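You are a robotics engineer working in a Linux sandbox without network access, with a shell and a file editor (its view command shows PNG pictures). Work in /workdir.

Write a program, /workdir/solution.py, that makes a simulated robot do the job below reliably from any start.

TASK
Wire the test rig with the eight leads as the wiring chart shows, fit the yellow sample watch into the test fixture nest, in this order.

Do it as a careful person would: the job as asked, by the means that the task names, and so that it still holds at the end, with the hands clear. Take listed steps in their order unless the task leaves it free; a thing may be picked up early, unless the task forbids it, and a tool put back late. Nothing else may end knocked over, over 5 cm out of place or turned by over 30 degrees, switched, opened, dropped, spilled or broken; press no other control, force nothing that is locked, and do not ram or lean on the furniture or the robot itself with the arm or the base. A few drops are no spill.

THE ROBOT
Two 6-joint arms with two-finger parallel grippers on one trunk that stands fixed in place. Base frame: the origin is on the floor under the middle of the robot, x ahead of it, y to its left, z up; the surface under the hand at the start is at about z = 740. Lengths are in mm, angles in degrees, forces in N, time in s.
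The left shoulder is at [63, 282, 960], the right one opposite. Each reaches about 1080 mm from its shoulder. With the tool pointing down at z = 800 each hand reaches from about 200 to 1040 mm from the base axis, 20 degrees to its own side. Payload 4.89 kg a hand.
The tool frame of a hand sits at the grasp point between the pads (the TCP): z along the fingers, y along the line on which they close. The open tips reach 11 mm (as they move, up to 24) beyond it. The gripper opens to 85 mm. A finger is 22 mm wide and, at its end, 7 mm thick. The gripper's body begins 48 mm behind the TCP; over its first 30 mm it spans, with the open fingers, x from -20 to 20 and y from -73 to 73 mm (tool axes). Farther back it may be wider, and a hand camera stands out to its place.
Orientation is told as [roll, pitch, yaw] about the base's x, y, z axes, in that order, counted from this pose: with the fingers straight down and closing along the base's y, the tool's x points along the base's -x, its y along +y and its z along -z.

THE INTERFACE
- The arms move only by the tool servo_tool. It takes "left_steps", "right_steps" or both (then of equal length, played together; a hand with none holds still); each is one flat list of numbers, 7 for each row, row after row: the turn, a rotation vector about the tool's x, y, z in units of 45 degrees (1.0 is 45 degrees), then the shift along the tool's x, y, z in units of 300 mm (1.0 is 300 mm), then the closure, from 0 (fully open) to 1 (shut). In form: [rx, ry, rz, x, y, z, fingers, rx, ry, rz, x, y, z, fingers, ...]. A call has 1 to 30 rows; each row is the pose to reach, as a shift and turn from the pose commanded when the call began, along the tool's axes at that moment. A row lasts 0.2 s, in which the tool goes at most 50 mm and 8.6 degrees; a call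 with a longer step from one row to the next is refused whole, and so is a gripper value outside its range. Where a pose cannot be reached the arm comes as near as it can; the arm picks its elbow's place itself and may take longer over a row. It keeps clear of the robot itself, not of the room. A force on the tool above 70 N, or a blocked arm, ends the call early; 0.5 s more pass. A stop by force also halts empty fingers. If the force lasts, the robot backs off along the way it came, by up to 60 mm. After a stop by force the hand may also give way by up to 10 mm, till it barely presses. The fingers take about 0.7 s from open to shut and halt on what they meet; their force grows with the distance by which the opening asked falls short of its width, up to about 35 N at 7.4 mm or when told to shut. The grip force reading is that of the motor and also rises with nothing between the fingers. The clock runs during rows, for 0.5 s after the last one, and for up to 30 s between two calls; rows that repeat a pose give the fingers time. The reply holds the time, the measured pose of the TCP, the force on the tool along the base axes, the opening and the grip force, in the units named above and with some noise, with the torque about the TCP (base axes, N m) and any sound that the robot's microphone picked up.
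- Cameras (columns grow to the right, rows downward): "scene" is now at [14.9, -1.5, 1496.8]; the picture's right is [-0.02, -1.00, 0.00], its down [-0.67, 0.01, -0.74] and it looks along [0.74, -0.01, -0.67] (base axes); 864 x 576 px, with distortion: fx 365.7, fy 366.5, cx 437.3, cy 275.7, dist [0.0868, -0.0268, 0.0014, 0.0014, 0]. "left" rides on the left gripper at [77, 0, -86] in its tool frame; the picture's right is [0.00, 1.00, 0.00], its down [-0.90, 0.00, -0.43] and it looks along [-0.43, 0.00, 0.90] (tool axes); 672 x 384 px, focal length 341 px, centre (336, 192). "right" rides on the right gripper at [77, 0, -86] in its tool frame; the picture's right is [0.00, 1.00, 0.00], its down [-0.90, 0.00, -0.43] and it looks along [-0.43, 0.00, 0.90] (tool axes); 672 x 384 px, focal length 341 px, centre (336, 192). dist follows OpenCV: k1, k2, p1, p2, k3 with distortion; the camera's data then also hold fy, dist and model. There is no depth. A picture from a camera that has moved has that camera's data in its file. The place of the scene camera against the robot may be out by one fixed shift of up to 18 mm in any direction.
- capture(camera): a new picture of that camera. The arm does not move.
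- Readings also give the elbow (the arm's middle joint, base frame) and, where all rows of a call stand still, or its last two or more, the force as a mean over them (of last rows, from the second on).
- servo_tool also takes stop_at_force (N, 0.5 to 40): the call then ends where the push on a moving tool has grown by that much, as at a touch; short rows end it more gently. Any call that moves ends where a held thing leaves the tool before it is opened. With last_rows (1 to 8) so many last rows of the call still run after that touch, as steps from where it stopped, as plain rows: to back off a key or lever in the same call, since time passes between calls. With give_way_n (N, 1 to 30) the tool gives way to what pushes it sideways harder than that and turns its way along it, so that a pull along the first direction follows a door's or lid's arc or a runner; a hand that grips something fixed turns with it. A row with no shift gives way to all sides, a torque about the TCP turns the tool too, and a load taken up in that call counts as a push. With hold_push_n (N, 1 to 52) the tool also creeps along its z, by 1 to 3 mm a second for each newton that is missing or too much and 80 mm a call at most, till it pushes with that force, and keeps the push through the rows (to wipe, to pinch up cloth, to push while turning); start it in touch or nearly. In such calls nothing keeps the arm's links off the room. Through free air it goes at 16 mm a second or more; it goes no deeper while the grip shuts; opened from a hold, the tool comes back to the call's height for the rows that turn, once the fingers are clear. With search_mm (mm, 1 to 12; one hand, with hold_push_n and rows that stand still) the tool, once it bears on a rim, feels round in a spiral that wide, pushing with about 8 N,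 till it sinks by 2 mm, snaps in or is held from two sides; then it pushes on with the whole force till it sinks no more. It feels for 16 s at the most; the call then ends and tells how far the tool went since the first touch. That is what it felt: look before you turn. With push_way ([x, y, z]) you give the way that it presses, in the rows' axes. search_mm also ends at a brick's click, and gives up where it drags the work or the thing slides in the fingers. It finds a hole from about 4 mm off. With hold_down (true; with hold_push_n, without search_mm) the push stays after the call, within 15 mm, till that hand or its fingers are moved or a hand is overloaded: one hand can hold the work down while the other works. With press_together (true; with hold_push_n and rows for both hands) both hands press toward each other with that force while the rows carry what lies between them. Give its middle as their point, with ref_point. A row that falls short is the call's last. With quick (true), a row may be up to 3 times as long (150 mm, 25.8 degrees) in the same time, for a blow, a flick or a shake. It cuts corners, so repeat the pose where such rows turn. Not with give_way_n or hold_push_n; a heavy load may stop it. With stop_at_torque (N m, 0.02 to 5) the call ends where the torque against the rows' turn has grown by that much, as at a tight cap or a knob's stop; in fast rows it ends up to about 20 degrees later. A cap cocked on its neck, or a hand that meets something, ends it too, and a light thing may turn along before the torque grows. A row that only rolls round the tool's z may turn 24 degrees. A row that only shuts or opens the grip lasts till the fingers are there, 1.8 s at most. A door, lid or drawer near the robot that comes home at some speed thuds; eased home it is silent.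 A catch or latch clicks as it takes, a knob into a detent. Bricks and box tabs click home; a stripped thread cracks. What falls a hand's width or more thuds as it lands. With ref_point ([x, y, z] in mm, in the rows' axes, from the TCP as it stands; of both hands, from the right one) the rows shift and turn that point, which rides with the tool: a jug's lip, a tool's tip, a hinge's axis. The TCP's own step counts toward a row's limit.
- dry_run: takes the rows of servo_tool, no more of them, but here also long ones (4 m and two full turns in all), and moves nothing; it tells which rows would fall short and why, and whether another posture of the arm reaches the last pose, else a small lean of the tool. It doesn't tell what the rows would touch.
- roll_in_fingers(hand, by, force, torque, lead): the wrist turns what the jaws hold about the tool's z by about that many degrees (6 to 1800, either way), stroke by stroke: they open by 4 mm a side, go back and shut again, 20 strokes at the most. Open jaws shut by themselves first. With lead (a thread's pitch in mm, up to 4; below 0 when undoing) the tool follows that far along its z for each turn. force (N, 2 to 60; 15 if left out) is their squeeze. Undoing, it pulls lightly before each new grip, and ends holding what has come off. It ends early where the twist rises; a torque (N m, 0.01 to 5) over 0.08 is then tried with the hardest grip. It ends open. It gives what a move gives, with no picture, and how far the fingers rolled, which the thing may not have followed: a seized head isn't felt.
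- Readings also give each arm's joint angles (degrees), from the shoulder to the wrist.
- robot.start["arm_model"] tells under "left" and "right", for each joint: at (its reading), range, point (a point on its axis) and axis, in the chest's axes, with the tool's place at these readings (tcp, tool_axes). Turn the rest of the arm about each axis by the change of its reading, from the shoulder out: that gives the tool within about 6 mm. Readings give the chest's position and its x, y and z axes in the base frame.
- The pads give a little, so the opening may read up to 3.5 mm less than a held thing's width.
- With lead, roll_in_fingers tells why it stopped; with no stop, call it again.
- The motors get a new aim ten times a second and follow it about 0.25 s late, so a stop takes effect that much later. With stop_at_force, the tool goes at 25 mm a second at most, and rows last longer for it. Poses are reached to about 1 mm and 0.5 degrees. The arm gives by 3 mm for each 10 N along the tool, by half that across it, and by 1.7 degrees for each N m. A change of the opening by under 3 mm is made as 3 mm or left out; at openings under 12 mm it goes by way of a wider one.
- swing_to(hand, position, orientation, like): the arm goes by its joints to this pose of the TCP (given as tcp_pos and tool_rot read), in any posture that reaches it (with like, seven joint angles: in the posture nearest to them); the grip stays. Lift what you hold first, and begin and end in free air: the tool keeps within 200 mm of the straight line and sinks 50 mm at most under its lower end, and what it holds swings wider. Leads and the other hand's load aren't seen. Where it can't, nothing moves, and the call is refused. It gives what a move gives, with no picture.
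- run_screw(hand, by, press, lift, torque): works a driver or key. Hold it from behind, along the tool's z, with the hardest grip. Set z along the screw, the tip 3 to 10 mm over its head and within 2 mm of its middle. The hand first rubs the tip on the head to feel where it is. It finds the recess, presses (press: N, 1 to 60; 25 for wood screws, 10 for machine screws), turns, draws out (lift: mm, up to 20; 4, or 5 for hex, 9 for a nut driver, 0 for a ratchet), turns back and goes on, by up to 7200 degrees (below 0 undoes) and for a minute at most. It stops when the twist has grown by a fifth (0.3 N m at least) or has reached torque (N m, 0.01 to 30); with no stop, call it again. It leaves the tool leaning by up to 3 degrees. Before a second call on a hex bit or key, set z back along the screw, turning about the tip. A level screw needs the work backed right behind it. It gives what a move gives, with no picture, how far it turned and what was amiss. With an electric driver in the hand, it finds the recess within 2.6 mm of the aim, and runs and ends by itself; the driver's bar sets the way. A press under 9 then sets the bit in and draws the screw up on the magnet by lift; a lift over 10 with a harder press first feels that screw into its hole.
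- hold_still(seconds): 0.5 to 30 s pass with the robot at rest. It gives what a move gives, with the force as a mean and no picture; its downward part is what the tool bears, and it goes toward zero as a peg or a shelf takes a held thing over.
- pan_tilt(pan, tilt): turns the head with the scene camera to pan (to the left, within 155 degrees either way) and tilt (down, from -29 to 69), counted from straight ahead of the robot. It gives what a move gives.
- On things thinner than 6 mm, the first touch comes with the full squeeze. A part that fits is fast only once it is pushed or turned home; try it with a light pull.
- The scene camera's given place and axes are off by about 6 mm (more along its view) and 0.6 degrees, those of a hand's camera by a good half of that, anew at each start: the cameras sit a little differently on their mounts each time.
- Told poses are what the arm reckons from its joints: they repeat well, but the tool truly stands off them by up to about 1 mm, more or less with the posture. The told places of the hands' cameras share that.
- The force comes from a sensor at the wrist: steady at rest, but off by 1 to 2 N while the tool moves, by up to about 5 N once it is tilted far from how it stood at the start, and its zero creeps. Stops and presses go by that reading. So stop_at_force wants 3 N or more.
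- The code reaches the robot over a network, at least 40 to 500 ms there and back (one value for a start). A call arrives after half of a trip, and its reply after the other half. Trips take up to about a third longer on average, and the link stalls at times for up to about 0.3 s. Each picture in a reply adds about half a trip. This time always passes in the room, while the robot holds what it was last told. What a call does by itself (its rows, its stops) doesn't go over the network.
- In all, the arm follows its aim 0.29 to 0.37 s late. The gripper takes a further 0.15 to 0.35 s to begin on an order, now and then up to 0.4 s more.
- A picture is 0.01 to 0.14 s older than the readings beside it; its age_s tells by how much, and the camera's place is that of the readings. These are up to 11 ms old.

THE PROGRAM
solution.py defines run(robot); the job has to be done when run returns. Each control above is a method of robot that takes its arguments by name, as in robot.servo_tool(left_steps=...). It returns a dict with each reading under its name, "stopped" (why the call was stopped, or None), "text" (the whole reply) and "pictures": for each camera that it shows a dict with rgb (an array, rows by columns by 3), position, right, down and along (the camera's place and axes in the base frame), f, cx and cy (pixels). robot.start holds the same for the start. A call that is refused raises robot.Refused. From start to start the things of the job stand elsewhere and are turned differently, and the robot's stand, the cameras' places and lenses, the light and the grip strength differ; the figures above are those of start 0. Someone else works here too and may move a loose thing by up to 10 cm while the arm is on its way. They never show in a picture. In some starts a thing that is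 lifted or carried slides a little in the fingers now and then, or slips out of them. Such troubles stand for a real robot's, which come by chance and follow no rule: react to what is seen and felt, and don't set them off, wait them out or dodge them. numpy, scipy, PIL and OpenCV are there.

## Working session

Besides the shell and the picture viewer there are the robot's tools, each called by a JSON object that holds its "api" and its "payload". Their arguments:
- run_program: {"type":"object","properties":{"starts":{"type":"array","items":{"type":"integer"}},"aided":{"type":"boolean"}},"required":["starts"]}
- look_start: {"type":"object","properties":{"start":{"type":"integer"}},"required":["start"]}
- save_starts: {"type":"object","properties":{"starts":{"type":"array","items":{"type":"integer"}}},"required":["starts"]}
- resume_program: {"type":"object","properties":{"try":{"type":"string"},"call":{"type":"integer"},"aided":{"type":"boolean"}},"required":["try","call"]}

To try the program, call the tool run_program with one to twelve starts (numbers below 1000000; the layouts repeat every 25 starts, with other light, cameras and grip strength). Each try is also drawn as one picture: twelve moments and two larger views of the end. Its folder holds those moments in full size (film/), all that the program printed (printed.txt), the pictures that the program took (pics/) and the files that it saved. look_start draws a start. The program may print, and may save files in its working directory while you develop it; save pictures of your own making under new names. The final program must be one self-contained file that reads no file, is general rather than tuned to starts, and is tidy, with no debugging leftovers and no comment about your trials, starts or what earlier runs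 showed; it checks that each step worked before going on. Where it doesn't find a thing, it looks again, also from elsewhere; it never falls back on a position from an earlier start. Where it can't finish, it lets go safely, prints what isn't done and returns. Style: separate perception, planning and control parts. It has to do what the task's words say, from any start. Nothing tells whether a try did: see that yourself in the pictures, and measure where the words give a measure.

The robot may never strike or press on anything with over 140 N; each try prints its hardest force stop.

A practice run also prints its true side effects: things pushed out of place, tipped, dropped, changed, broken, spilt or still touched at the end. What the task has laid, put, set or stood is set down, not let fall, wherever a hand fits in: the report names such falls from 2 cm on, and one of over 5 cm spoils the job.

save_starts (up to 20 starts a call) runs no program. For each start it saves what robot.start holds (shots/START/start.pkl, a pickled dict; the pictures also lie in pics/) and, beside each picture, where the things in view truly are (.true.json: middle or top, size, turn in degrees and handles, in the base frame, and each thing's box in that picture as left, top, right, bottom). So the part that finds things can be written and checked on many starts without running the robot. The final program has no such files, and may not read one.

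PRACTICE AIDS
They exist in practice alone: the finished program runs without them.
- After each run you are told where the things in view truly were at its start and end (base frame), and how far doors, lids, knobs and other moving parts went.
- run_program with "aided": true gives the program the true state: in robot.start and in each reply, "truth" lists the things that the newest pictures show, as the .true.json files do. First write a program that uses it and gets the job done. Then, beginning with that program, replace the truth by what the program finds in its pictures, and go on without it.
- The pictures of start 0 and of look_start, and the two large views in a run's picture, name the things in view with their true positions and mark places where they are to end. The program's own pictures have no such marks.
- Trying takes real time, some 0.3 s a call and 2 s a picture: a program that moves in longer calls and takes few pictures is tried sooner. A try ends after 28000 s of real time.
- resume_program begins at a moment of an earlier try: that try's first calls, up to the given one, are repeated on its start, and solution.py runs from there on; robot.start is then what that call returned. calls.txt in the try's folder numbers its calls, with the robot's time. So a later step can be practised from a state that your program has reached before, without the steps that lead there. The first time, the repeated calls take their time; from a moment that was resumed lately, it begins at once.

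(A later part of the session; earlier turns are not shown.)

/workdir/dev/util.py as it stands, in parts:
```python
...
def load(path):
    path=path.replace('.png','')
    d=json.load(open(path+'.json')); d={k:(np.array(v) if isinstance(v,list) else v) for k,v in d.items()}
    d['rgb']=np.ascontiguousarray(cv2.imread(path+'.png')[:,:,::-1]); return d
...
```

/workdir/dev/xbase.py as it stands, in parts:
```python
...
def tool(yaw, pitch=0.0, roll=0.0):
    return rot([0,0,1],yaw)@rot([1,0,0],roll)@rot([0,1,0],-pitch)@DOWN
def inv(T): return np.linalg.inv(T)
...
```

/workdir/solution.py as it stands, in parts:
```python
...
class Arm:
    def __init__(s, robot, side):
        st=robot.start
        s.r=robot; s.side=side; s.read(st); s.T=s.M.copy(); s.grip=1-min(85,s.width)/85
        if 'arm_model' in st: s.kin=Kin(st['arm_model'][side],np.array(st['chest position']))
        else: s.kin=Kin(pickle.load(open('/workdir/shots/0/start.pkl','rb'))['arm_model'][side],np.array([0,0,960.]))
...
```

View /workdir/tmp/a.png

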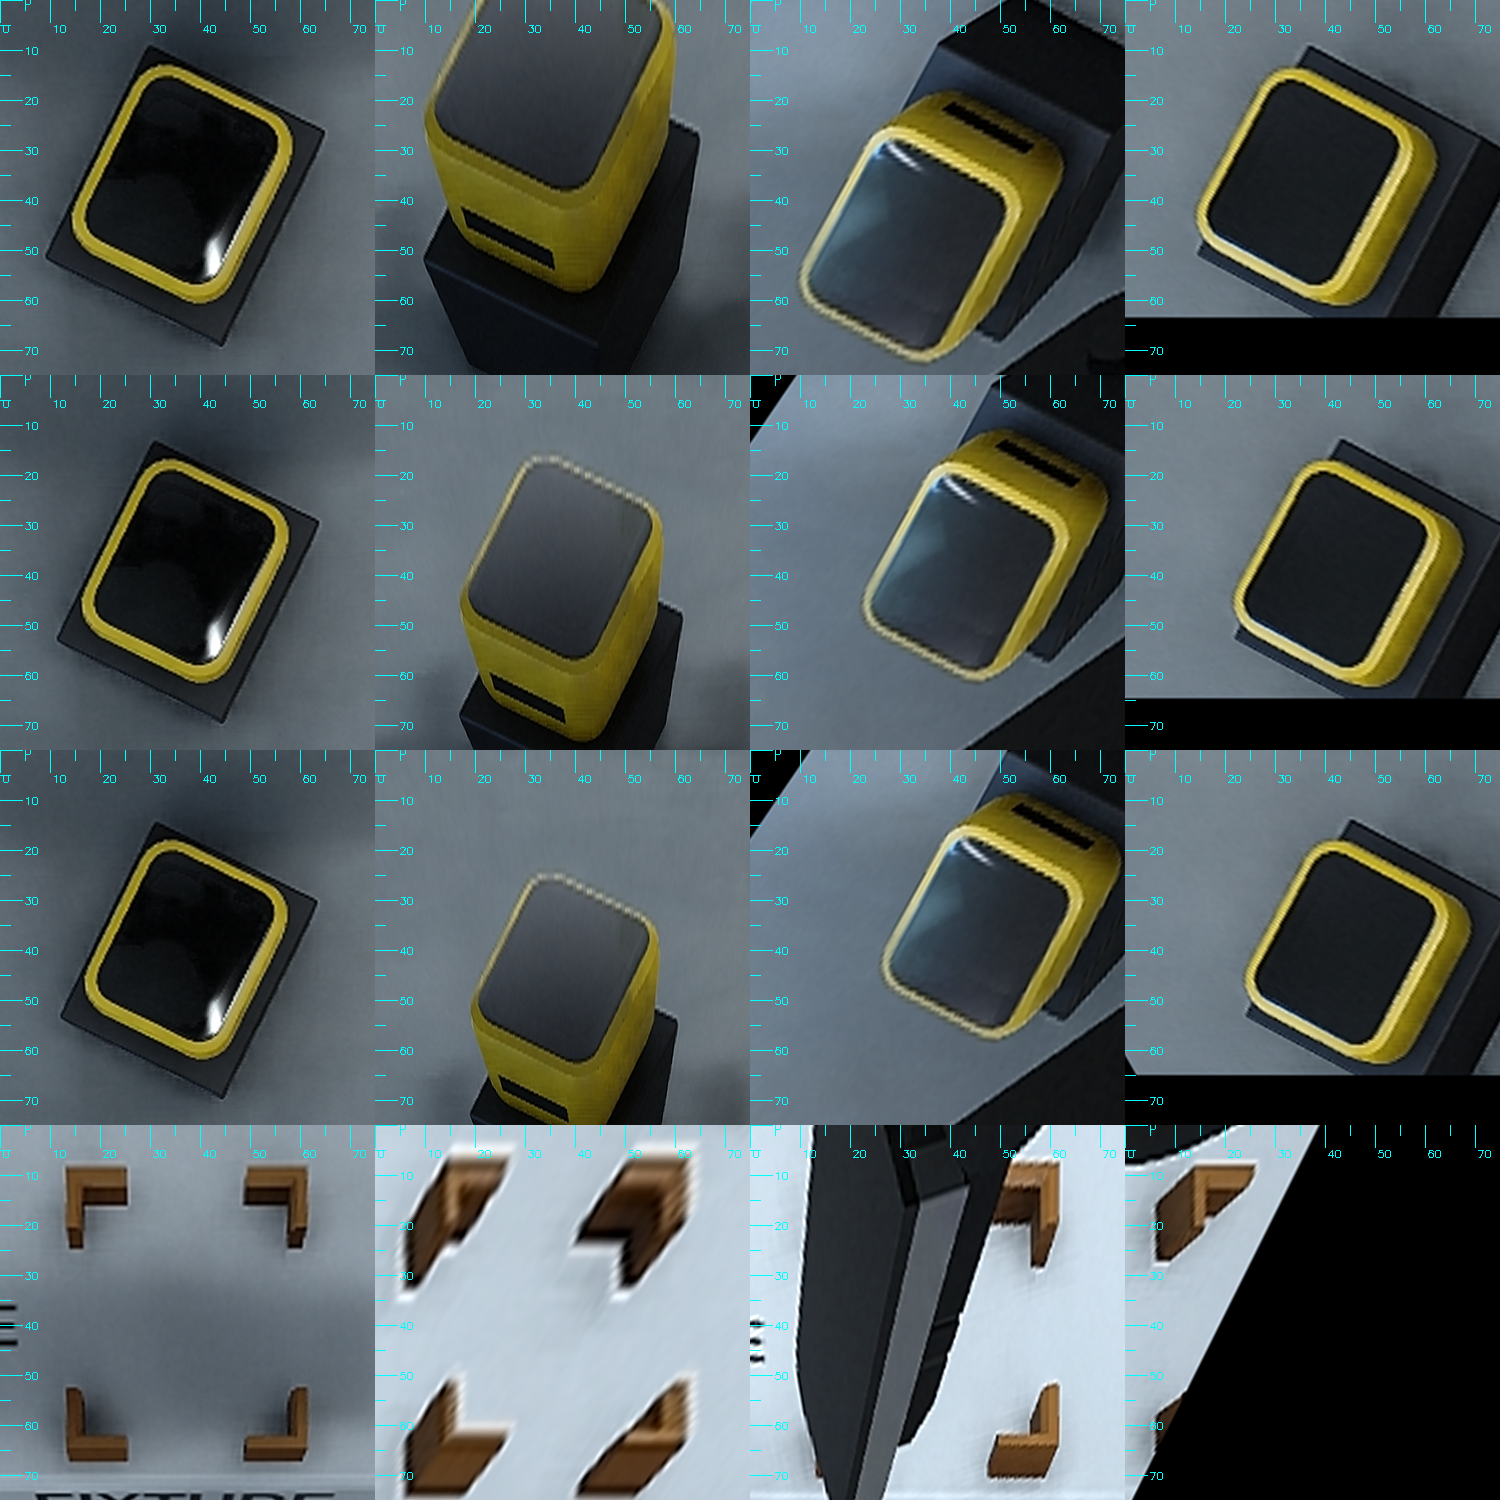

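```bash
mkdir -p /workdir/src && cd /workdir && cat > src/00_head.py <<'EOF'
"""Wire the test rig as its chart shows, then fit the sample watch into the nest.

The parts are: what is known of the things, geometry, perception, planning,
control and the job itself. Lengths are in mm, angles in degrees, forces in N.
"""
import itertools
from dataclasses import dataclass, replace

import cv2
import numpy as np
from scipy import ndimage
from scipy.optimize import least_squares
from scipy.spatial.transform import Rotation

# ---------------------------------------------------------------------------
# What is known of the things
# ---------------------------------------------------------------------------

CHART = {
    "red": ("supply +", "meter in"),
    "black": ("supply -", "fixture bat-"),
    "yellow": ("supply 5 V", "fixture chg"),
    "orange": ("meter out", "fixture bat+"),
    "blue": ("logger data", "fixture data"),
    "white": ("logger clk", "fixture clk"),
    "green": ("tester out", "fixture mic"),
    "purple": ("tester in", "fixture spk"),
}

# The rig's frame sits in its middle socket: x into the boxes, y to the left, z up.
SOCKETS = {
    "supply +": 387.0, "supply -": 345.0, "supply 5 V": 303.0,
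    "meter in": 236.0, "meter out": 194.0,
    "fixture bat+": 126.0, "fixture bat-": 84.0, "fixture chg": 42.0, "fixture data": 0.0,
    "fixture clk": -42.0, "fixture mic": -84.0, "fixture spk": -126.0,
    "logger data": -194.0, "logger clk": -236.0,
    "tester out": -303.0, "tester in": -345.0,
}
SOCKET_HEIGHT = 30.0
SOCKET_RADIUS = 8.0
BOXES = (  # right side, left side and top
    (275.0, 415.0, 71.0), (168.0, 262.0, 56.0), (-151.0, 151.0, 46.0),
    (-262.0, -168.0, 56.0), (-371.0, -277.0, 56.0),
)
BOX_DEPTH = 110.0
NEST = np.array([33.0, 0.0, 40.0])
NEST_SIZE = np.array([59.0, 48.0, 5.0])
WATCH_SIZE = np.array([41.0, 33.0, 10.0])
WATCH_STAND = 18.0
BENCH_HEIGHT = 740.0

# A plug's frame sits in the middle of its body, with x toward the pin.
PLUG_RADIUS = 7.0
PLUG_HALF = 14.0
SLEEVE = 10.0
PIN = {colour: 10.0 if colour in ("red", "black", "yellow", "orange") else 14.0 for colour in CHART}
CORD_RADIUS = 2.0
CORD_LENGTH = 330.0

FULL_OPENING = 85.0
FINGER_HALF = 11.0
CAMERA_PLACE = np.array([77.0, 0.0, -86.0])

EOF
cat > src/10_geometry.py <<'EOF'

# ---------------------------------------------------------------------------
# Geometry
# ---------------------------------------------------------------------------

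X, Y, Z = np.eye(3)
FINGERS_DOWN = np.diag([-1.0, 1.0, -1.0])


def unit(vector):
    return np.asarray(vector, float) / np.linalg.norm(vector)


def wrap(angle):
    return (angle + 180.0) % 360.0 - 180.0


def turn(axis, angle):
    return Rotation.from_rotvec(np.asarray(axis, float) * angle, degrees=True).as_matrix()


def frame(position=(0.0, 0.0, 0.0), axes=np.eye(3)):
    pose = np.eye(4)
    pose[:3, :3], pose[:3, 3] = axes, position
    return pose


def small_frame(six):
    """A frame from a shift and a rotation vector."""
    return frame(six[:3], Rotation.from_rotvec(six[3:6], degrees=True).as_matrix())


def shifted(pose, by):
    return frame(pose[:3, 3] + by, pose[:3, :3])


def inverse(pose):
    return frame(-pose[:3, :3].T @ pose[:3, 3], pose[:3, :3].T)


def apply(pose, points):
    return np.asarray(points, float) @ pose[:3, :3].T + pose[:3, 3]


def turn_between(start, end):
    return Rotation.from_matrix(start[:3, :3].T @ end[:3, :3]).as_rotvec(degrees=True)


def between(start, end, share):
    position = start[:3, 3] + share * (end[:3, 3] - start[:3, 3])
    return frame(position, start[:3, :3] @ turn(turn_between(start, end), share))


def heading_of(vector):
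    return float(np.degrees(np.arctan2(vector[1], vector[0])))


def tool_axes(heading, lean=0.0, bank=0.0):
    """Axes of a hand whose camera looks along a heading, the fingers leaning that way."""
    return turn(Z, heading) @ turn(X, bank) @ turn(Y, -lean) @ FINGERS_DOWN


def grid(*ranges):
    return np.stack(np.meshgrid(*ranges, indexing="ij"), -1)


def tip_reach(opening):
    """How far the fingertips reach beyond the TCP."""
    return float(np.interp(opening, [0, 22, 30, 50, 70, 85], [24.2, 24.2, 23.6, 21.0, 16.5, 11.0]))


def hand_pieces(opening):
    """The hand as convex pieces, each given by its corners in the tool frame."""
    half, tip = opening / 2, tip_reach(opening)
    pieces = []
    for side in (-1, 1):
        pad = [(11, half, tip), (11, half + 8, tip), (11, half, tip - 37), (11, half + 12, tip - 37)]
        links = [(14, half, tip - 37), (14, half + 26, tip - 44), (20, 8, -60), (20, 62 + opening / 7, -68)]
        for outline in (pad, links):
            pieces.append(np.array([(x * s, y * side, z) for x, y, z in outline for s in (-1, 1)], float))
    pieces.append(grid([-57.0, 100.0], [-16.0, 16.0], [-130.0, -84.0]).reshape(-1, 3))
    pieces.append(grid([-42.0, 42.0], [-42.0, 42.0], [-200.0, -92.0]).reshape(-1, 3))
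    return pieces

EOF
cat > src/20_view.py <<'EOF'

# ---------------------------------------------------------------------------
# Perception: pictures
# ---------------------------------------------------------------------------

class View:
    """A picture of a hand camera with the camera's corrected place."""

    def __init__(self, picture, mount, tool, opening):
        self.rgb = np.ascontiguousarray(picture["rgb"]).astype(np.float32)
        self.focal = float(picture["f"])
        self.centre = np.array([picture["cx"], picture["cy"]], float)
        axes = np.column_stack([picture["right"], picture["down"], picture["along"]])
        self.told = frame(picture["position"], Rotation.from_matrix(axes).as_matrix())
        self.tool, self.opening = tool, opening
        self.remount(mount)

    def remount(self, mount):
        self.camera = self.told @ mount
        self.eye = self.camera[:3, 3]
        hidden = np.zeros(self.rgb.shape[:2], np.uint8)
        for piece in hand_pieces(self.opening)[:4]:
            corners = np.round(self.project(apply(self.tool, piece))).astype(np.int32)
            cv2.fillConvexPoly(hidden, cv2.convexHull(corners), 1)
        self.clear = 1.0 - cv2.dilate(hidden, np.ones((9, 9), np.uint8)).astype(np.float32)

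    def project(self, points, camera=None):
        local = apply(inverse(self.camera if camera is None else camera), points)
        return self.centre + self.focal * local[..., :2] / np.maximum(local[..., 2:], 1.0)

    def rays(self, pixels):
        flat = (np.asarray(pixels, float) - self.centre) / self.focal
        return np.concatenate([flat, np.ones_like(flat[..., :1])], -1) @ self.camera[:3, :3].T

    def at_height(self, pixels, height):
        rays = self.rays(pixels)
        return self.eye + rays * (height - self.eye[2]) / np.minimum(rays[..., 2:], -1e-3)

    def sample(self, image, points):
        """The image's values where a grid of points appears; zero outside the picture."""
        pixels = np.clip(self.project(points), -1e4, 1e4).astype(np.float32)
        return cv2.remap(image, pixels[..., 0], pixels[..., 1], cv2.INTER_LINEAR)

    def grey(self):
        return self.rgb.mean(2)


def peaks(response, least, spacing):
    """Indices of the local maxima above a level, the highest first."""
    tops = np.argwhere((response == ndimage.maximum_filter(response, spacing)) & (response > least))
    return tops[np.argsort(-response[tuple(tops.T)])]


def fine_peak(response):
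    """The highest point of a map to a fraction of a cell, or None where it lies on the rim."""
    row, column = np.unravel_index(np.argmax(response), response.shape)
    if not (0 < row < response.shape[0] - 1 and 0 < column < response.shape[1] - 1):
        return None
    lines = (response[row - 1:row + 2, column], response[row, column - 1:column + 2])
    return np.array([row, column]) + [(a - c) / (2 * (a - 2 * b + c) - 1e-9) for a, b, c in lines]

EOF
cat > src/22_rig.py <<'EOF'

# ---------------------------------------------------------------------------
# Perception: the rig
# ---------------------------------------------------------------------------

def socket_place(name):
    return np.array([0.0, SOCKETS[name], 0.0])


def socket_response(grey, step):
    """Likeness to a socket's dark disc all over a front view with cells of that size."""
    reach = int(11.5 / step)
    span = np.arange(-reach, reach + 1) * step
    disc = np.clip(np.linalg.norm(grid(span, span), axis=-1) - SOCKET_RADIUS + 0.5, 0, 1)
    response = cv2.matchTemplate(grey, disc.astype(np.float32), cv2.TM_CCOEFF_NORMED)
    return np.pad(response, reach, constant_values=-1)


def find_rig(views):
    """The rig's rough frame from the pattern of its sockets, or None."""
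    height = BENCH_HEIGHT + SOCKET_HEIGHT
    spots = []
    for view in views:
        grey, found = view.grey(), []
        for distance in np.arange(760.0, 1060.0, 20.0):
            points = grid([distance], view.eye[1] + np.arange(-450.0, 450.0), height + np.arange(-26.0, 27.0))[0]
            response = socket_response(view.sample(grey, points), 1.0)
            response[ndimage.minimum_filter(view.sample(view.clear, points), 15) < 0.5] = 0
            for cell in map(tuple, peaks(response, 0.72, 15)):
                found.append((*view.at_height(view.project(points[cell]), height)[:2], response[cell]))
        spots += found
    if len(spots) < 8:
        return None
    spots = np.array(spots)
    offsets = np.array(list(SOCKETS.values()))
    best = (0.0, None)
    for angle in np.arange(-15.0, 15.1, 1.0):
        local = spots[:, :2] @ turn(Z, angle)[:2, :2]
        origins = np.unique(np.round((local[:, None] - np.outer(offsets, [0, 1])).reshape(-1, 2) / 4), axis=0) * 4
        votes = np.zeros(len(origins))
        for offset in offsets:
            misses = ((origins[:, None] + [0, offset] - local) ** 2 / [12.0 ** 2, 8.0 ** 2]).sum(-1)
            votes += (np.exp(-misses) * spots[:, 2] ** 3).max(1)
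        if votes.max() > best[0]:
            best = (votes.max(), frame(turn(Z, angle) @ [*origins[votes.argmax()], height], turn(Z, angle)))
    return best[1] if best[0] > 3.5 else None


def see_socket(view, rig, name, leeway, likeness=0.82):
    """The pixel of an empty socket's middle near its expected place, or None."""
    step = 0.4
    span = np.arange(-12.0 - leeway, 12.0 + leeway, step)
    points = apply(rig, socket_place(name) + grid([0.0], span, span)[0])
    facing = unit(apply(rig, socket_place(name)) - view.eye) @ rig[:3, 0]
    if facing < 0.3 or view.sample(view.clear, points).mean() < 0.8:
        return None
    response = socket_response(view.sample(view.grey(), points), step)
    cell = fine_peak(np.where(response > -1, response, -1)[28:-28, 28:-28])
    if cell is None or response.max() < likeness:
        return None
    return view.project(apply(rig, socket_place(name) + [0.0, *(span[28] + cell * step)]))


def calibrate(views, rig):
    """Fit the rig's frame and the camera's mount to the sockets in one hand's views.

    Returns the two frames, or None where too few sockets agree.
    """
    unknown = np.zeros(12)
    spread = np.array([6.0, 6.0, 8.0, 0.7, 0.7, 0.7, 50.0, 50.0, 50.0, 0.3, 0.001, 5.0])
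    for leeway in (12.0, 4.0):
        sightings = []
        for view in views:
            view.remount(small_frame(unknown[:6]))
            seen = {name: see_socket(view, rig @ small_frame(unknown[6:]), name, leeway) for name in SOCKETS}
            names = [name for name in seen if seen[name] is not None]
            if names:
                sightings.append((view, np.array([socket_place(n) for n in names]), np.array([seen[n] for n in names])))
        if len(sightings) < 4:
            return None

        def misses(values):
            mount, placed = small_frame(values[:6]), rig @ small_frame(values[6:])
            return np.concatenate([(view.project(apply(placed, places), view.told @ mount) - pixels).ravel()
                                   for view, places, pixels in sightings])

        unknown = least_squares(lambda values: np.concatenate([misses(values) / 0.4, values / spread]),
                                unknown, loss="soft_l1").x
    if np.sum(np.abs(misses(unknown)) < 1.0) < 36:
        return None
    return rig @ small_frame(unknown[6:]), small_frame(unknown[:6])

EOF
cat > src/30_reach.py <<'EOF'

# ---------------------------------------------------------------------------
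# Planning: what an arm can reach
# ---------------------------------------------------------------------------

class Reach:
    """The closed-form part of an arm's kinematics: spare length and wrist roll."""

    def __init__(self, model, chest):
        points, axes = np.array(model["point"]), np.array(model["axis"])
        tcp, along = np.array(model["tcp"]), np.array(model["tool_axes"])[2]
        across = axes[1]

        def in_plane(vector):
            return np.linalg.norm(vector - across * (vector @ across))

        self.shoulder = np.array([*points[0][:2], points[1][2]]) + chest
        self.length = in_plane(points[3] - points[1]) + in_plane(points[4] - points[3])
        self.hand = (tcp - points[5]) @ along
        wrist = tcp - self.hand * along
        self.wrist = in_plane(wrist - points[4])
        self.offset = (wrist - points[0]) @ across
        self.roll_limit = model["range"][6][1] - 1.5

    def solve(self, pose):
        """The length that the arm has to spare at a pose, and its last joint's angle."""
        along = pose[:3, 2]
        wrist = pose[:3, 3] - self.hand * along - self.shoulder
        bearing = np.arctan2(wrist[1], wrist[0]) - np.arcsin(self.offset / np.hypot(*wrist[:2]))
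        across = np.array([-np.sin(bearing), np.cos(bearing), 0.0])
        ahead = unit(np.cross(along, across))
        spare = self.length - np.linalg.norm(wrist - self.offset * across - self.wrist * ahead)
        roll = np.degrees(np.arctan2(-pose[:3, 1] @ ahead, pose[:3, 1] @ np.cross(ahead, along)))
        return float(spare), float(roll)

    def allows(self, pose, spare=8.0):
        length, roll = self.solve(pose)
        return length >= spare and abs(roll) <= self.roll_limit

    def swing(self, start, end):
        """Poses from one to the other that roll the wrist the way its joint allows."""
        first, last = self.solve(start)[1], self.solve(end)[1]
        count = int(max(np.ceil(abs(last - first) / 15), np.ceil(np.linalg.norm((end - start)[:3, 3]) / 80), 1))
        poses = []
        for share in np.linspace(0, 1, count + 1)[1:-1]:
            blend = start + share * (end - start)
            along = unit(blend[:3, 2])
            across = unit(np.cross(X, along))
            pose = frame(blend[:3, 3], np.column_stack([np.cross(across, along), across, along]))
            poses.append(pose @ frame(axes=turn(-Z, first + share * (last - first) - self.solve(pose)[1])))
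        return poses + [end]

EOF
cat > src/40_arm.py <<'EOF'

# ---------------------------------------------------------------------------
# Control: one arm
# ---------------------------------------------------------------------------

class Trouble(Exception):
    """A step did not work; the job looks again and decides anew."""


class Arm:
    """One arm with its hand and camera. It keeps track of the pose last commanded."""

    ROWS = 30

    def __init__(self, robot, side):
        self.robot, self.side = robot, side
        self.outward = 1.0 if side == "left" else -1.0
        self.reach = Reach(robot.start["arm_model"][side], np.array(robot.start["chest position"]))
        self.mount = np.eye(4)
        self.rig = None
        self.read(robot.start)
        self.aim = self.pose
        self.asked = min(self.opening, FULL_OPENING)

    def read(self, reply):
        axes = Rotation.from_euler("xyz", reply[self.side + "_tool_rot"], degrees=True).as_matrix()
        self.pose = frame(reply[self.side + "_tcp_pos"], axes @ FINGERS_DOWN)
        self.force = np.array(reply[self.side + "_wrist_force"], float)
        self.opening = float(reply[self.side + "_width"])
        self.squeeze = float(reply[self.side + "_grasp_force"])

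    def look(self):
        reply = self.robot.capture(camera=self.side)
        self.read(reply)
        return View(reply["pictures"][self.side], self.mount, self.pose, self.opening)

    def rows(self, poses):
        numbers = []
        for pose in poses:
            shift = (inverse(self.aim) @ pose)[:3, 3]
            numbers += [*turn_between(self.aim, pose) / 45, *shift / 300, 1 - self.asked / FULL_OPENING]
        return [float(number) for number in numbers]

    def steps(self, way, step, swivel):
        poses, last = [], self.aim
        for pose in way:
            count = max(np.linalg.norm((pose - last)[:3, 3]) / step,
                        np.linalg.norm(turn_between(last, pose)) / swivel, 1)
            count = int(np.ceil(count - 1e-6))
            poses += [between(last, pose, (index + 1) / count) for index in range(count)]
            last = pose
        return poses

    def move(self, *way, opening=None, step=45.0, swivel=8.3, pause=0, guard=None, loaded=False):
        """Go through some poses; tell whether the hand was stopped on the way.

        With a guard the hand stops at that force. A loaded hand is expected to lag behind its aim.
        """
        if opening is not None:
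            self.asked = float(np.clip(opening, 0.0, FULL_OPENING))
        poses = self.steps(way or [self.aim], step, swivel)
        poses += poses[-1:] * pause
        if any(self.reach.solve(pose)[0] < 1.0 for pose in poses):
            raise Trouble(f"the {self.side} arm cannot reach that far")
        options = {"stop_at_force": guard} if guard else {}
        self.heard = ""
        while poses:
            count = min(len(poses), self.ROWS)
            while max(np.linalg.norm(turn_between(self.aim, pose)) for pose in poses[:count]) > 172:
                count -= 1
            part, poses = poses[:count], poses[count:]
            reply = self.robot.servo_tool(**{self.side + "_steps": self.rows(part)}, **options)
            self.read(reply)
            self.heard += "".join(line for line in reply["text"].splitlines() if line.startswith("heard"))
            if reply["stopped"]:
                self.aim = self.pose
                return True
            self.aim = part[-1]
        astray = np.linalg.norm((self.pose - self.aim)[:3, 3]), np.linalg.norm(turn_between(self.aim, self.pose))
        if not loaded and (astray[0] > 1.5 or astray[1] > 0.8):
            self.aim = self.pose
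        return False

    def travel(self, goal, **options):
        """Go to a pose through free air."""
        if self.move(*self.reach.swing(self.aim, goal), **options):
            raise Trouble(f"the {self.side} hand was stopped on its way")

EOF
cat > dev/build.sh <<'EOF'
#!/bin/bash
# usage: build.sh [extra files]  -> solution.py
cd /workdir; cat src/[0-9]*.py "$@" > solution.py; python3 -m py_compile solution.py && rm -rf __pycache__
EOF
chmod +x dev/build.sh; ./dev/build.sh; cat > dev/lib.py <<'EOF'
import sys, json, glob, os, pickle, time
import numpy as np, cv2
np.set_printoptions(suppress=True, precision=2, linewidth=200)
exec(''.join(open(f).read() for f in sorted(glob.glob('/workdir/src/[0-9]*.py'))))
CAM_IN_TOOL=frame(CAMERA_PLACE,np.column_stack([[0,1,0],[-0.9028,0,-0.4301],[-0.4301,0,0.9028]]))
def load_view(path,mount=np.eye(4),opening=85):
    path=path.replace('.png','')
    d=json.load(open(path+'.json')); d['rgb']=cv2.imread(path+'.png')[:,:,::-1]
    told=frame(d['position'],np.column_stack([d['right'],d['down'],d['along']]))
    v=View(d,mount,told@inverse(CAM_IN_TOOL),opening); v.path=path; return v
def save(path,rgb,scale=1):
    im=np.clip(rgb,0,255).astype(np.uint8)
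    if im.ndim==3: im=im[:,:,::-1]
    if scale!=1: im=cv2.resize(im,None,fx=scale,fy=scale,interpolation=cv2.INTER_CUBIC if scale>1 else cv2.INTER_AREA)
    cv2.imwrite(path,im)
def tile(ims,cols):
    ims=[i if i.ndim==3 else np.dstack([i]*3) for i in ims]
    h=max(i.shape[0] for i in ims); w=max(i.shape[1] for i in ims)
    ims=[np.pad(i,((0,h-i.shape[0]),(0,w-i.shape[1]),(0,0))) for i in ims]
    while len(ims)%cols: ims.append(ims[0]*0)
    return np.vstack([np.hstack(ims[i:i+cols]) for i in range(0,len(ims),cols)])
EOF
python3 - <<'EOF'
exec(open('/workdir/dev/lib.py').read())
os.chdir('/workdir')
for s in range(12):
    t=time.time(); r=find_rig([load_view(f'shots/{s}/pics/000_{c}') for c in ('left','right')])
    print(s, None if r is None else (r[:3,3], heading_of(r[:3,0])), round(time.time()-t,1))
V=[load_view(f) for f in sorted(glob.glob('runs/003_start0/pics/0[45]*_left.png'))]
t=time.time(); r,m=calibrate(V,frame([905,30,770])); print(r,m,time.time()-t)
ims=[]
for v in V[:2]+[load_view('runs/004_start0/pics/008_left',m,28.5),load_view('runs/004_start0/pics/019_left',m,14.1)]:
    ims.append((v.rgb+(1-v.clear)[...,None]*[0,70,0])[::-1,::-1])
save('tmp/a.png',tile(ims,2))
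EOF
```

```text
0 (array([895.44,  39.63, 770.  ]), 1.0) 0.5
1 (array([897.61,  84.35, 770.  ]), -1.0) 0.4
2 (array([900., -16., 770.]), 0.0) 0.5
3 (array([894.34, -63.25, 770.  ]), -2.0) 0.4
4 (array([900.35, -12.29, 770.  ]), 1.0) 0.4
5 (array([891.79, -19.57, 770.  ]), -1.0) 0.4
6 (array([ 900., -116.,  770.]), 0.0) 0.4
7 (array([901.33, -68.28, 770.  ]), 1.0) 0.5
8 (array([904., -12., 770.]), 0.0) 0.6
9 (array([900.01, -15.42, 770.  ]), -2.0) 0.5
10 (array([899.1, -59.7, 770. ]), -1.0) 0.5
11 (array([900.35, -12.29, 770.  ]), 1.0) 0.6
[[  1.    -0.     0.   900.26]
 [  0.     1.    -0.    35.66]
 [  0.     0.     1.   769.45]
 [  0.     0.     0.     1.  ]] [[ 1.    0.   -0.01 -1.82]
 [-0.    1.    0.    3.56]
 [ 0.01 -0.    1.   -4.01]
 [ 0.    0.    0.    1.  ]] 0.8246157169342041
```

View /workdir/tmp/a.png

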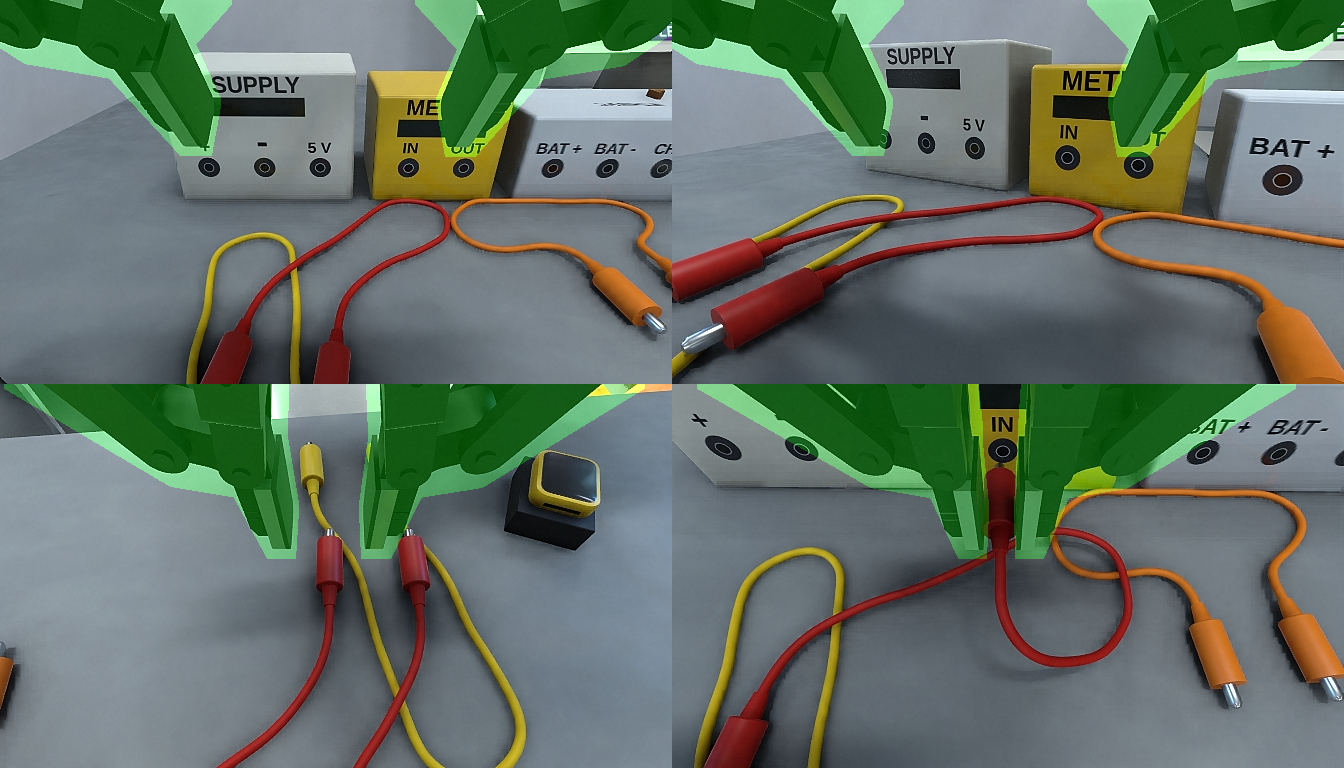

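```bash
cd /workdir; cat > dev/t_calposes.py <<'EOF'
exec(open('/workdir/dev/lib.py').read())
st=pickle.load(open('/workdir/shots/0/start.pkl','rb'))
R=Reach(st['arm_model']['left'],np.array([0,0,960.]))
pic=st['pictures']['left']; rig=frame([900,-20,770])
def mk(x,y,z,h,l,b):
    T=rig@frame([x,y,z],tool_axes(h,l,b)); C=T@CAM_IN_TOOL
    return View(dict(pic,position=C[:3,3],right=C[:3,0],down=C[:3,1],along=C[:3,2]),np.eye(4),T,85)
def info(v):
    P=apply(rig,[socket_place(n) for n in SOCKETS]); uv=v.project(P); ok=[]
    for p,u in zip(P,uv):
        d=p-v.eye; r=341*13/np.linalg.norm(d)
        if d@v.camera[:3,2]>30 and unit(d)[0]>0.4 and r<u[0]<672-r and r<u[1]<384-r and v.clear[int(u[1]-r):int(u[1]+r),int(u[0]-r):int(u[0]+r)].mean()>0.9 and np.linalg.norm(d)<400: ok.append(p)
    if len(ok)<2: return None
    ok=np.array(ok); L=apply(inverse(rig),ok)
    f=lambda x: v.project(apply(rig@small_frame(x[6:12]),L),v.tool@small_frame(x[12:])@CAM_IN_TOOL@small_frame(x[:6])).ravel()
    J=np.array([(f(np.eye(18)[i]*1e-3)-f(np.zeros(18)))/1e-3 for i in range(18)]).T
    C=np.eye(len(J))*0.3**2+J[:,12:]@np.diag([.25,.25,.25,.04,.04,.04])**2@J[:,12:].T
    return J[:,:12].T@np.linalg.solve(C,J[:,:12])
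prior=np.diag(1/np.array([3,3,4,.4,.4,.4,50,50,50,.3,.001,5])**2)
pt=apply(inverse(CAM_IN_TOOL),[-20,0,18])
G=np.array([(apply(small_frame(np.eye(6)[i]*1e-3),pt)-pt)/1e-3 for i in range(6)]).T
def cost(I):
    C=np.linalg.inv(I+prior); return np.sqrt(np.concatenate([np.diag(G@C[:6,:6]@G.T),np.diag(C)[6:9]]))
def safe(T):
    P=apply(inverse(rig)@T,np.vstack(hand_pieces(85)+[grid([-45,45],[-45,45],[-290.]).reshape(-1,3)]))
    return (P[:,2]>25).all() and ((P[:,0]<-30)|(P[:,2]>100)).all() and all(R.allows(shifted(T,[0,dy,0]),30) for dy in (-100,100))
rng=np.random.default_rng(0); cands=[]
while len(cands)<900:
    p=(rng.choice([-140,-110,-80,-50,-20,0]),rng.choice([120,160,200,240]),rng.choice([40,60,90,120]),rng.choice([-60,-30,0,30,60]),rng.choice([0,15,30,45,55]),rng.choice([-25,0,25]))
    T=rig@frame(p[:3],tool_axes(*p[3:]))
    if not safe(T): continue
    I=info(mk(*p))
    if I is not None: cands.append((tuple(int(a) for a in p),I))
for n in (6,8):
    sel=list(range(n))
    for it in range(4):
        for k in range(n):
            base=sum(cands[j][1] for i,j in enumerate(sel) if i!=k)
            sel[k]=int(np.argmin([(cost(base+I)**2).sum()+(1e3 if j in sel[:k]+sel[k+1:] else 0) for j,(p,I) in enumerate(cands)]))
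    print([cands[j][0] for j in sel],cost(sum(cands[j][1] for j in sel)))
for S in ([(-120,295,80,0,35,0),(-100,235,40,25,45,0),(-100,235,40,-25,45,0),(-40,215,100,0,5,0),(-100,65,50,0,45,0),(-40,65,80,20,10,0),(-60,165,30,0,20,20),(-60,165,30,0,20,-20)],):
    print(cost(sum(info(mk(*p)) for p in S)))
EOF
python3 dev/t_calposes.py
```

```text
[(-110, 120, 90, 60, 55, 0), (-50, 120, 120, -30, 55, 25), (-80, 120, 90, 60, 0, 0), (-80, 120, 60, -60, 0, 25), (-110, 120, 90, -30, 55, -25), (-80, 160, 60, 0, 0, -25)] [0.2  0.21 0.19 0.19 0.18 0.23]
[(-140, 240, 120, 60, 55, 25), (-110, 120, 90, -60, 55, 25), (-110, 120, 90, 60, 55, 0), (-80, 120, 60, -60, 0, 25), (-50, 120, 120, 0, 0, -25), (-80, 120, 60, 30, 0, -25), (-110, 120, 90, -30, 55, -25), (-80, 120, 90, 60, 0, -25)] [0.18 0.18 0.17 0.17 0.15 0.2 ]
[0.37 0.34 0.28 0.33 0.35 0.36]
```

```bash
cd /workdir; cat > dev/x_collect.py <<'EOF'
import time, pickle
CAL=[(-100,280,70,0,35,0),(-110,160,90,-40,50,-20),(-60,130,110,-30,50,25),(-80,140,70,-60,0,25),(-80,160,60,0,0,-25),(-80,120,90,60,0,0),(-110,120,90,50,50,0)]
def park(a): a.travel(frame([520,a.outward*430,1000],tool_axes(0)),opening=85)
def run(robot):
    np.set_printoptions(suppress=True, precision=2, linewidth=200)
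    t0=time.time()
    arms=[Arm(robot,s) for s in ('left','right')]
    rig=find_rig([View(robot.start['pictures'][a.side],np.eye(4),a.pose,85) for a in arms])
    truth=[t for t in robot.start['truth'] if 'plug' in t['name']]
    log={'truth':truth}
    park(arms[1])
    for a in arms:
        o=a.outward; V=[]
        for x,y,z,h,l,b in CAL:
            a.move(rig@frame([x,y*o,z],tool_axes(h*o,l,b*o))); V.append(a.look())
        a.rig,a.mount=calibrate(V,rig)
        print(a.side,'rig',a.rig[:3,3],turn_between(np.eye(4),a.rig),'mount',a.mount[:3,3],turn_between(np.eye(4),a.mount),'wall',round(time.time()-t0))
        log[a.side]=(a.rig,a.mount)
        for y in (0,200,400):
            a.travel(a.rig@frame([-188,y*o,165],tool_axes(0))); a.look()
        for t in (truth[1:8:2] if o>0 else truth[8:9]):
            h=t['yaw']-90; d=turn(Z,h)@X
            for dh in (0,3,-3,6,-6,9,-9):
                G=frame(np.array(t['centre'])+25*d+[0,0,75],tool_axes(h+dh))
                if a.reach.allows(G): break
            else: continue
            a.travel(shifted(a.aim,[0,0,max(0,840-a.aim[2,3])])); a.travel(G,opening=85); a.look()
        a.travel(shifted(a.aim,[0,0,60]))
        park(a)
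    pickle.dump(log,open('log.pkl','wb'))
    print('wall',time.time()-t0, 'began', t0)
EOF
./dev/build.sh dev/x_collect.py
```

```text
(no output)
```

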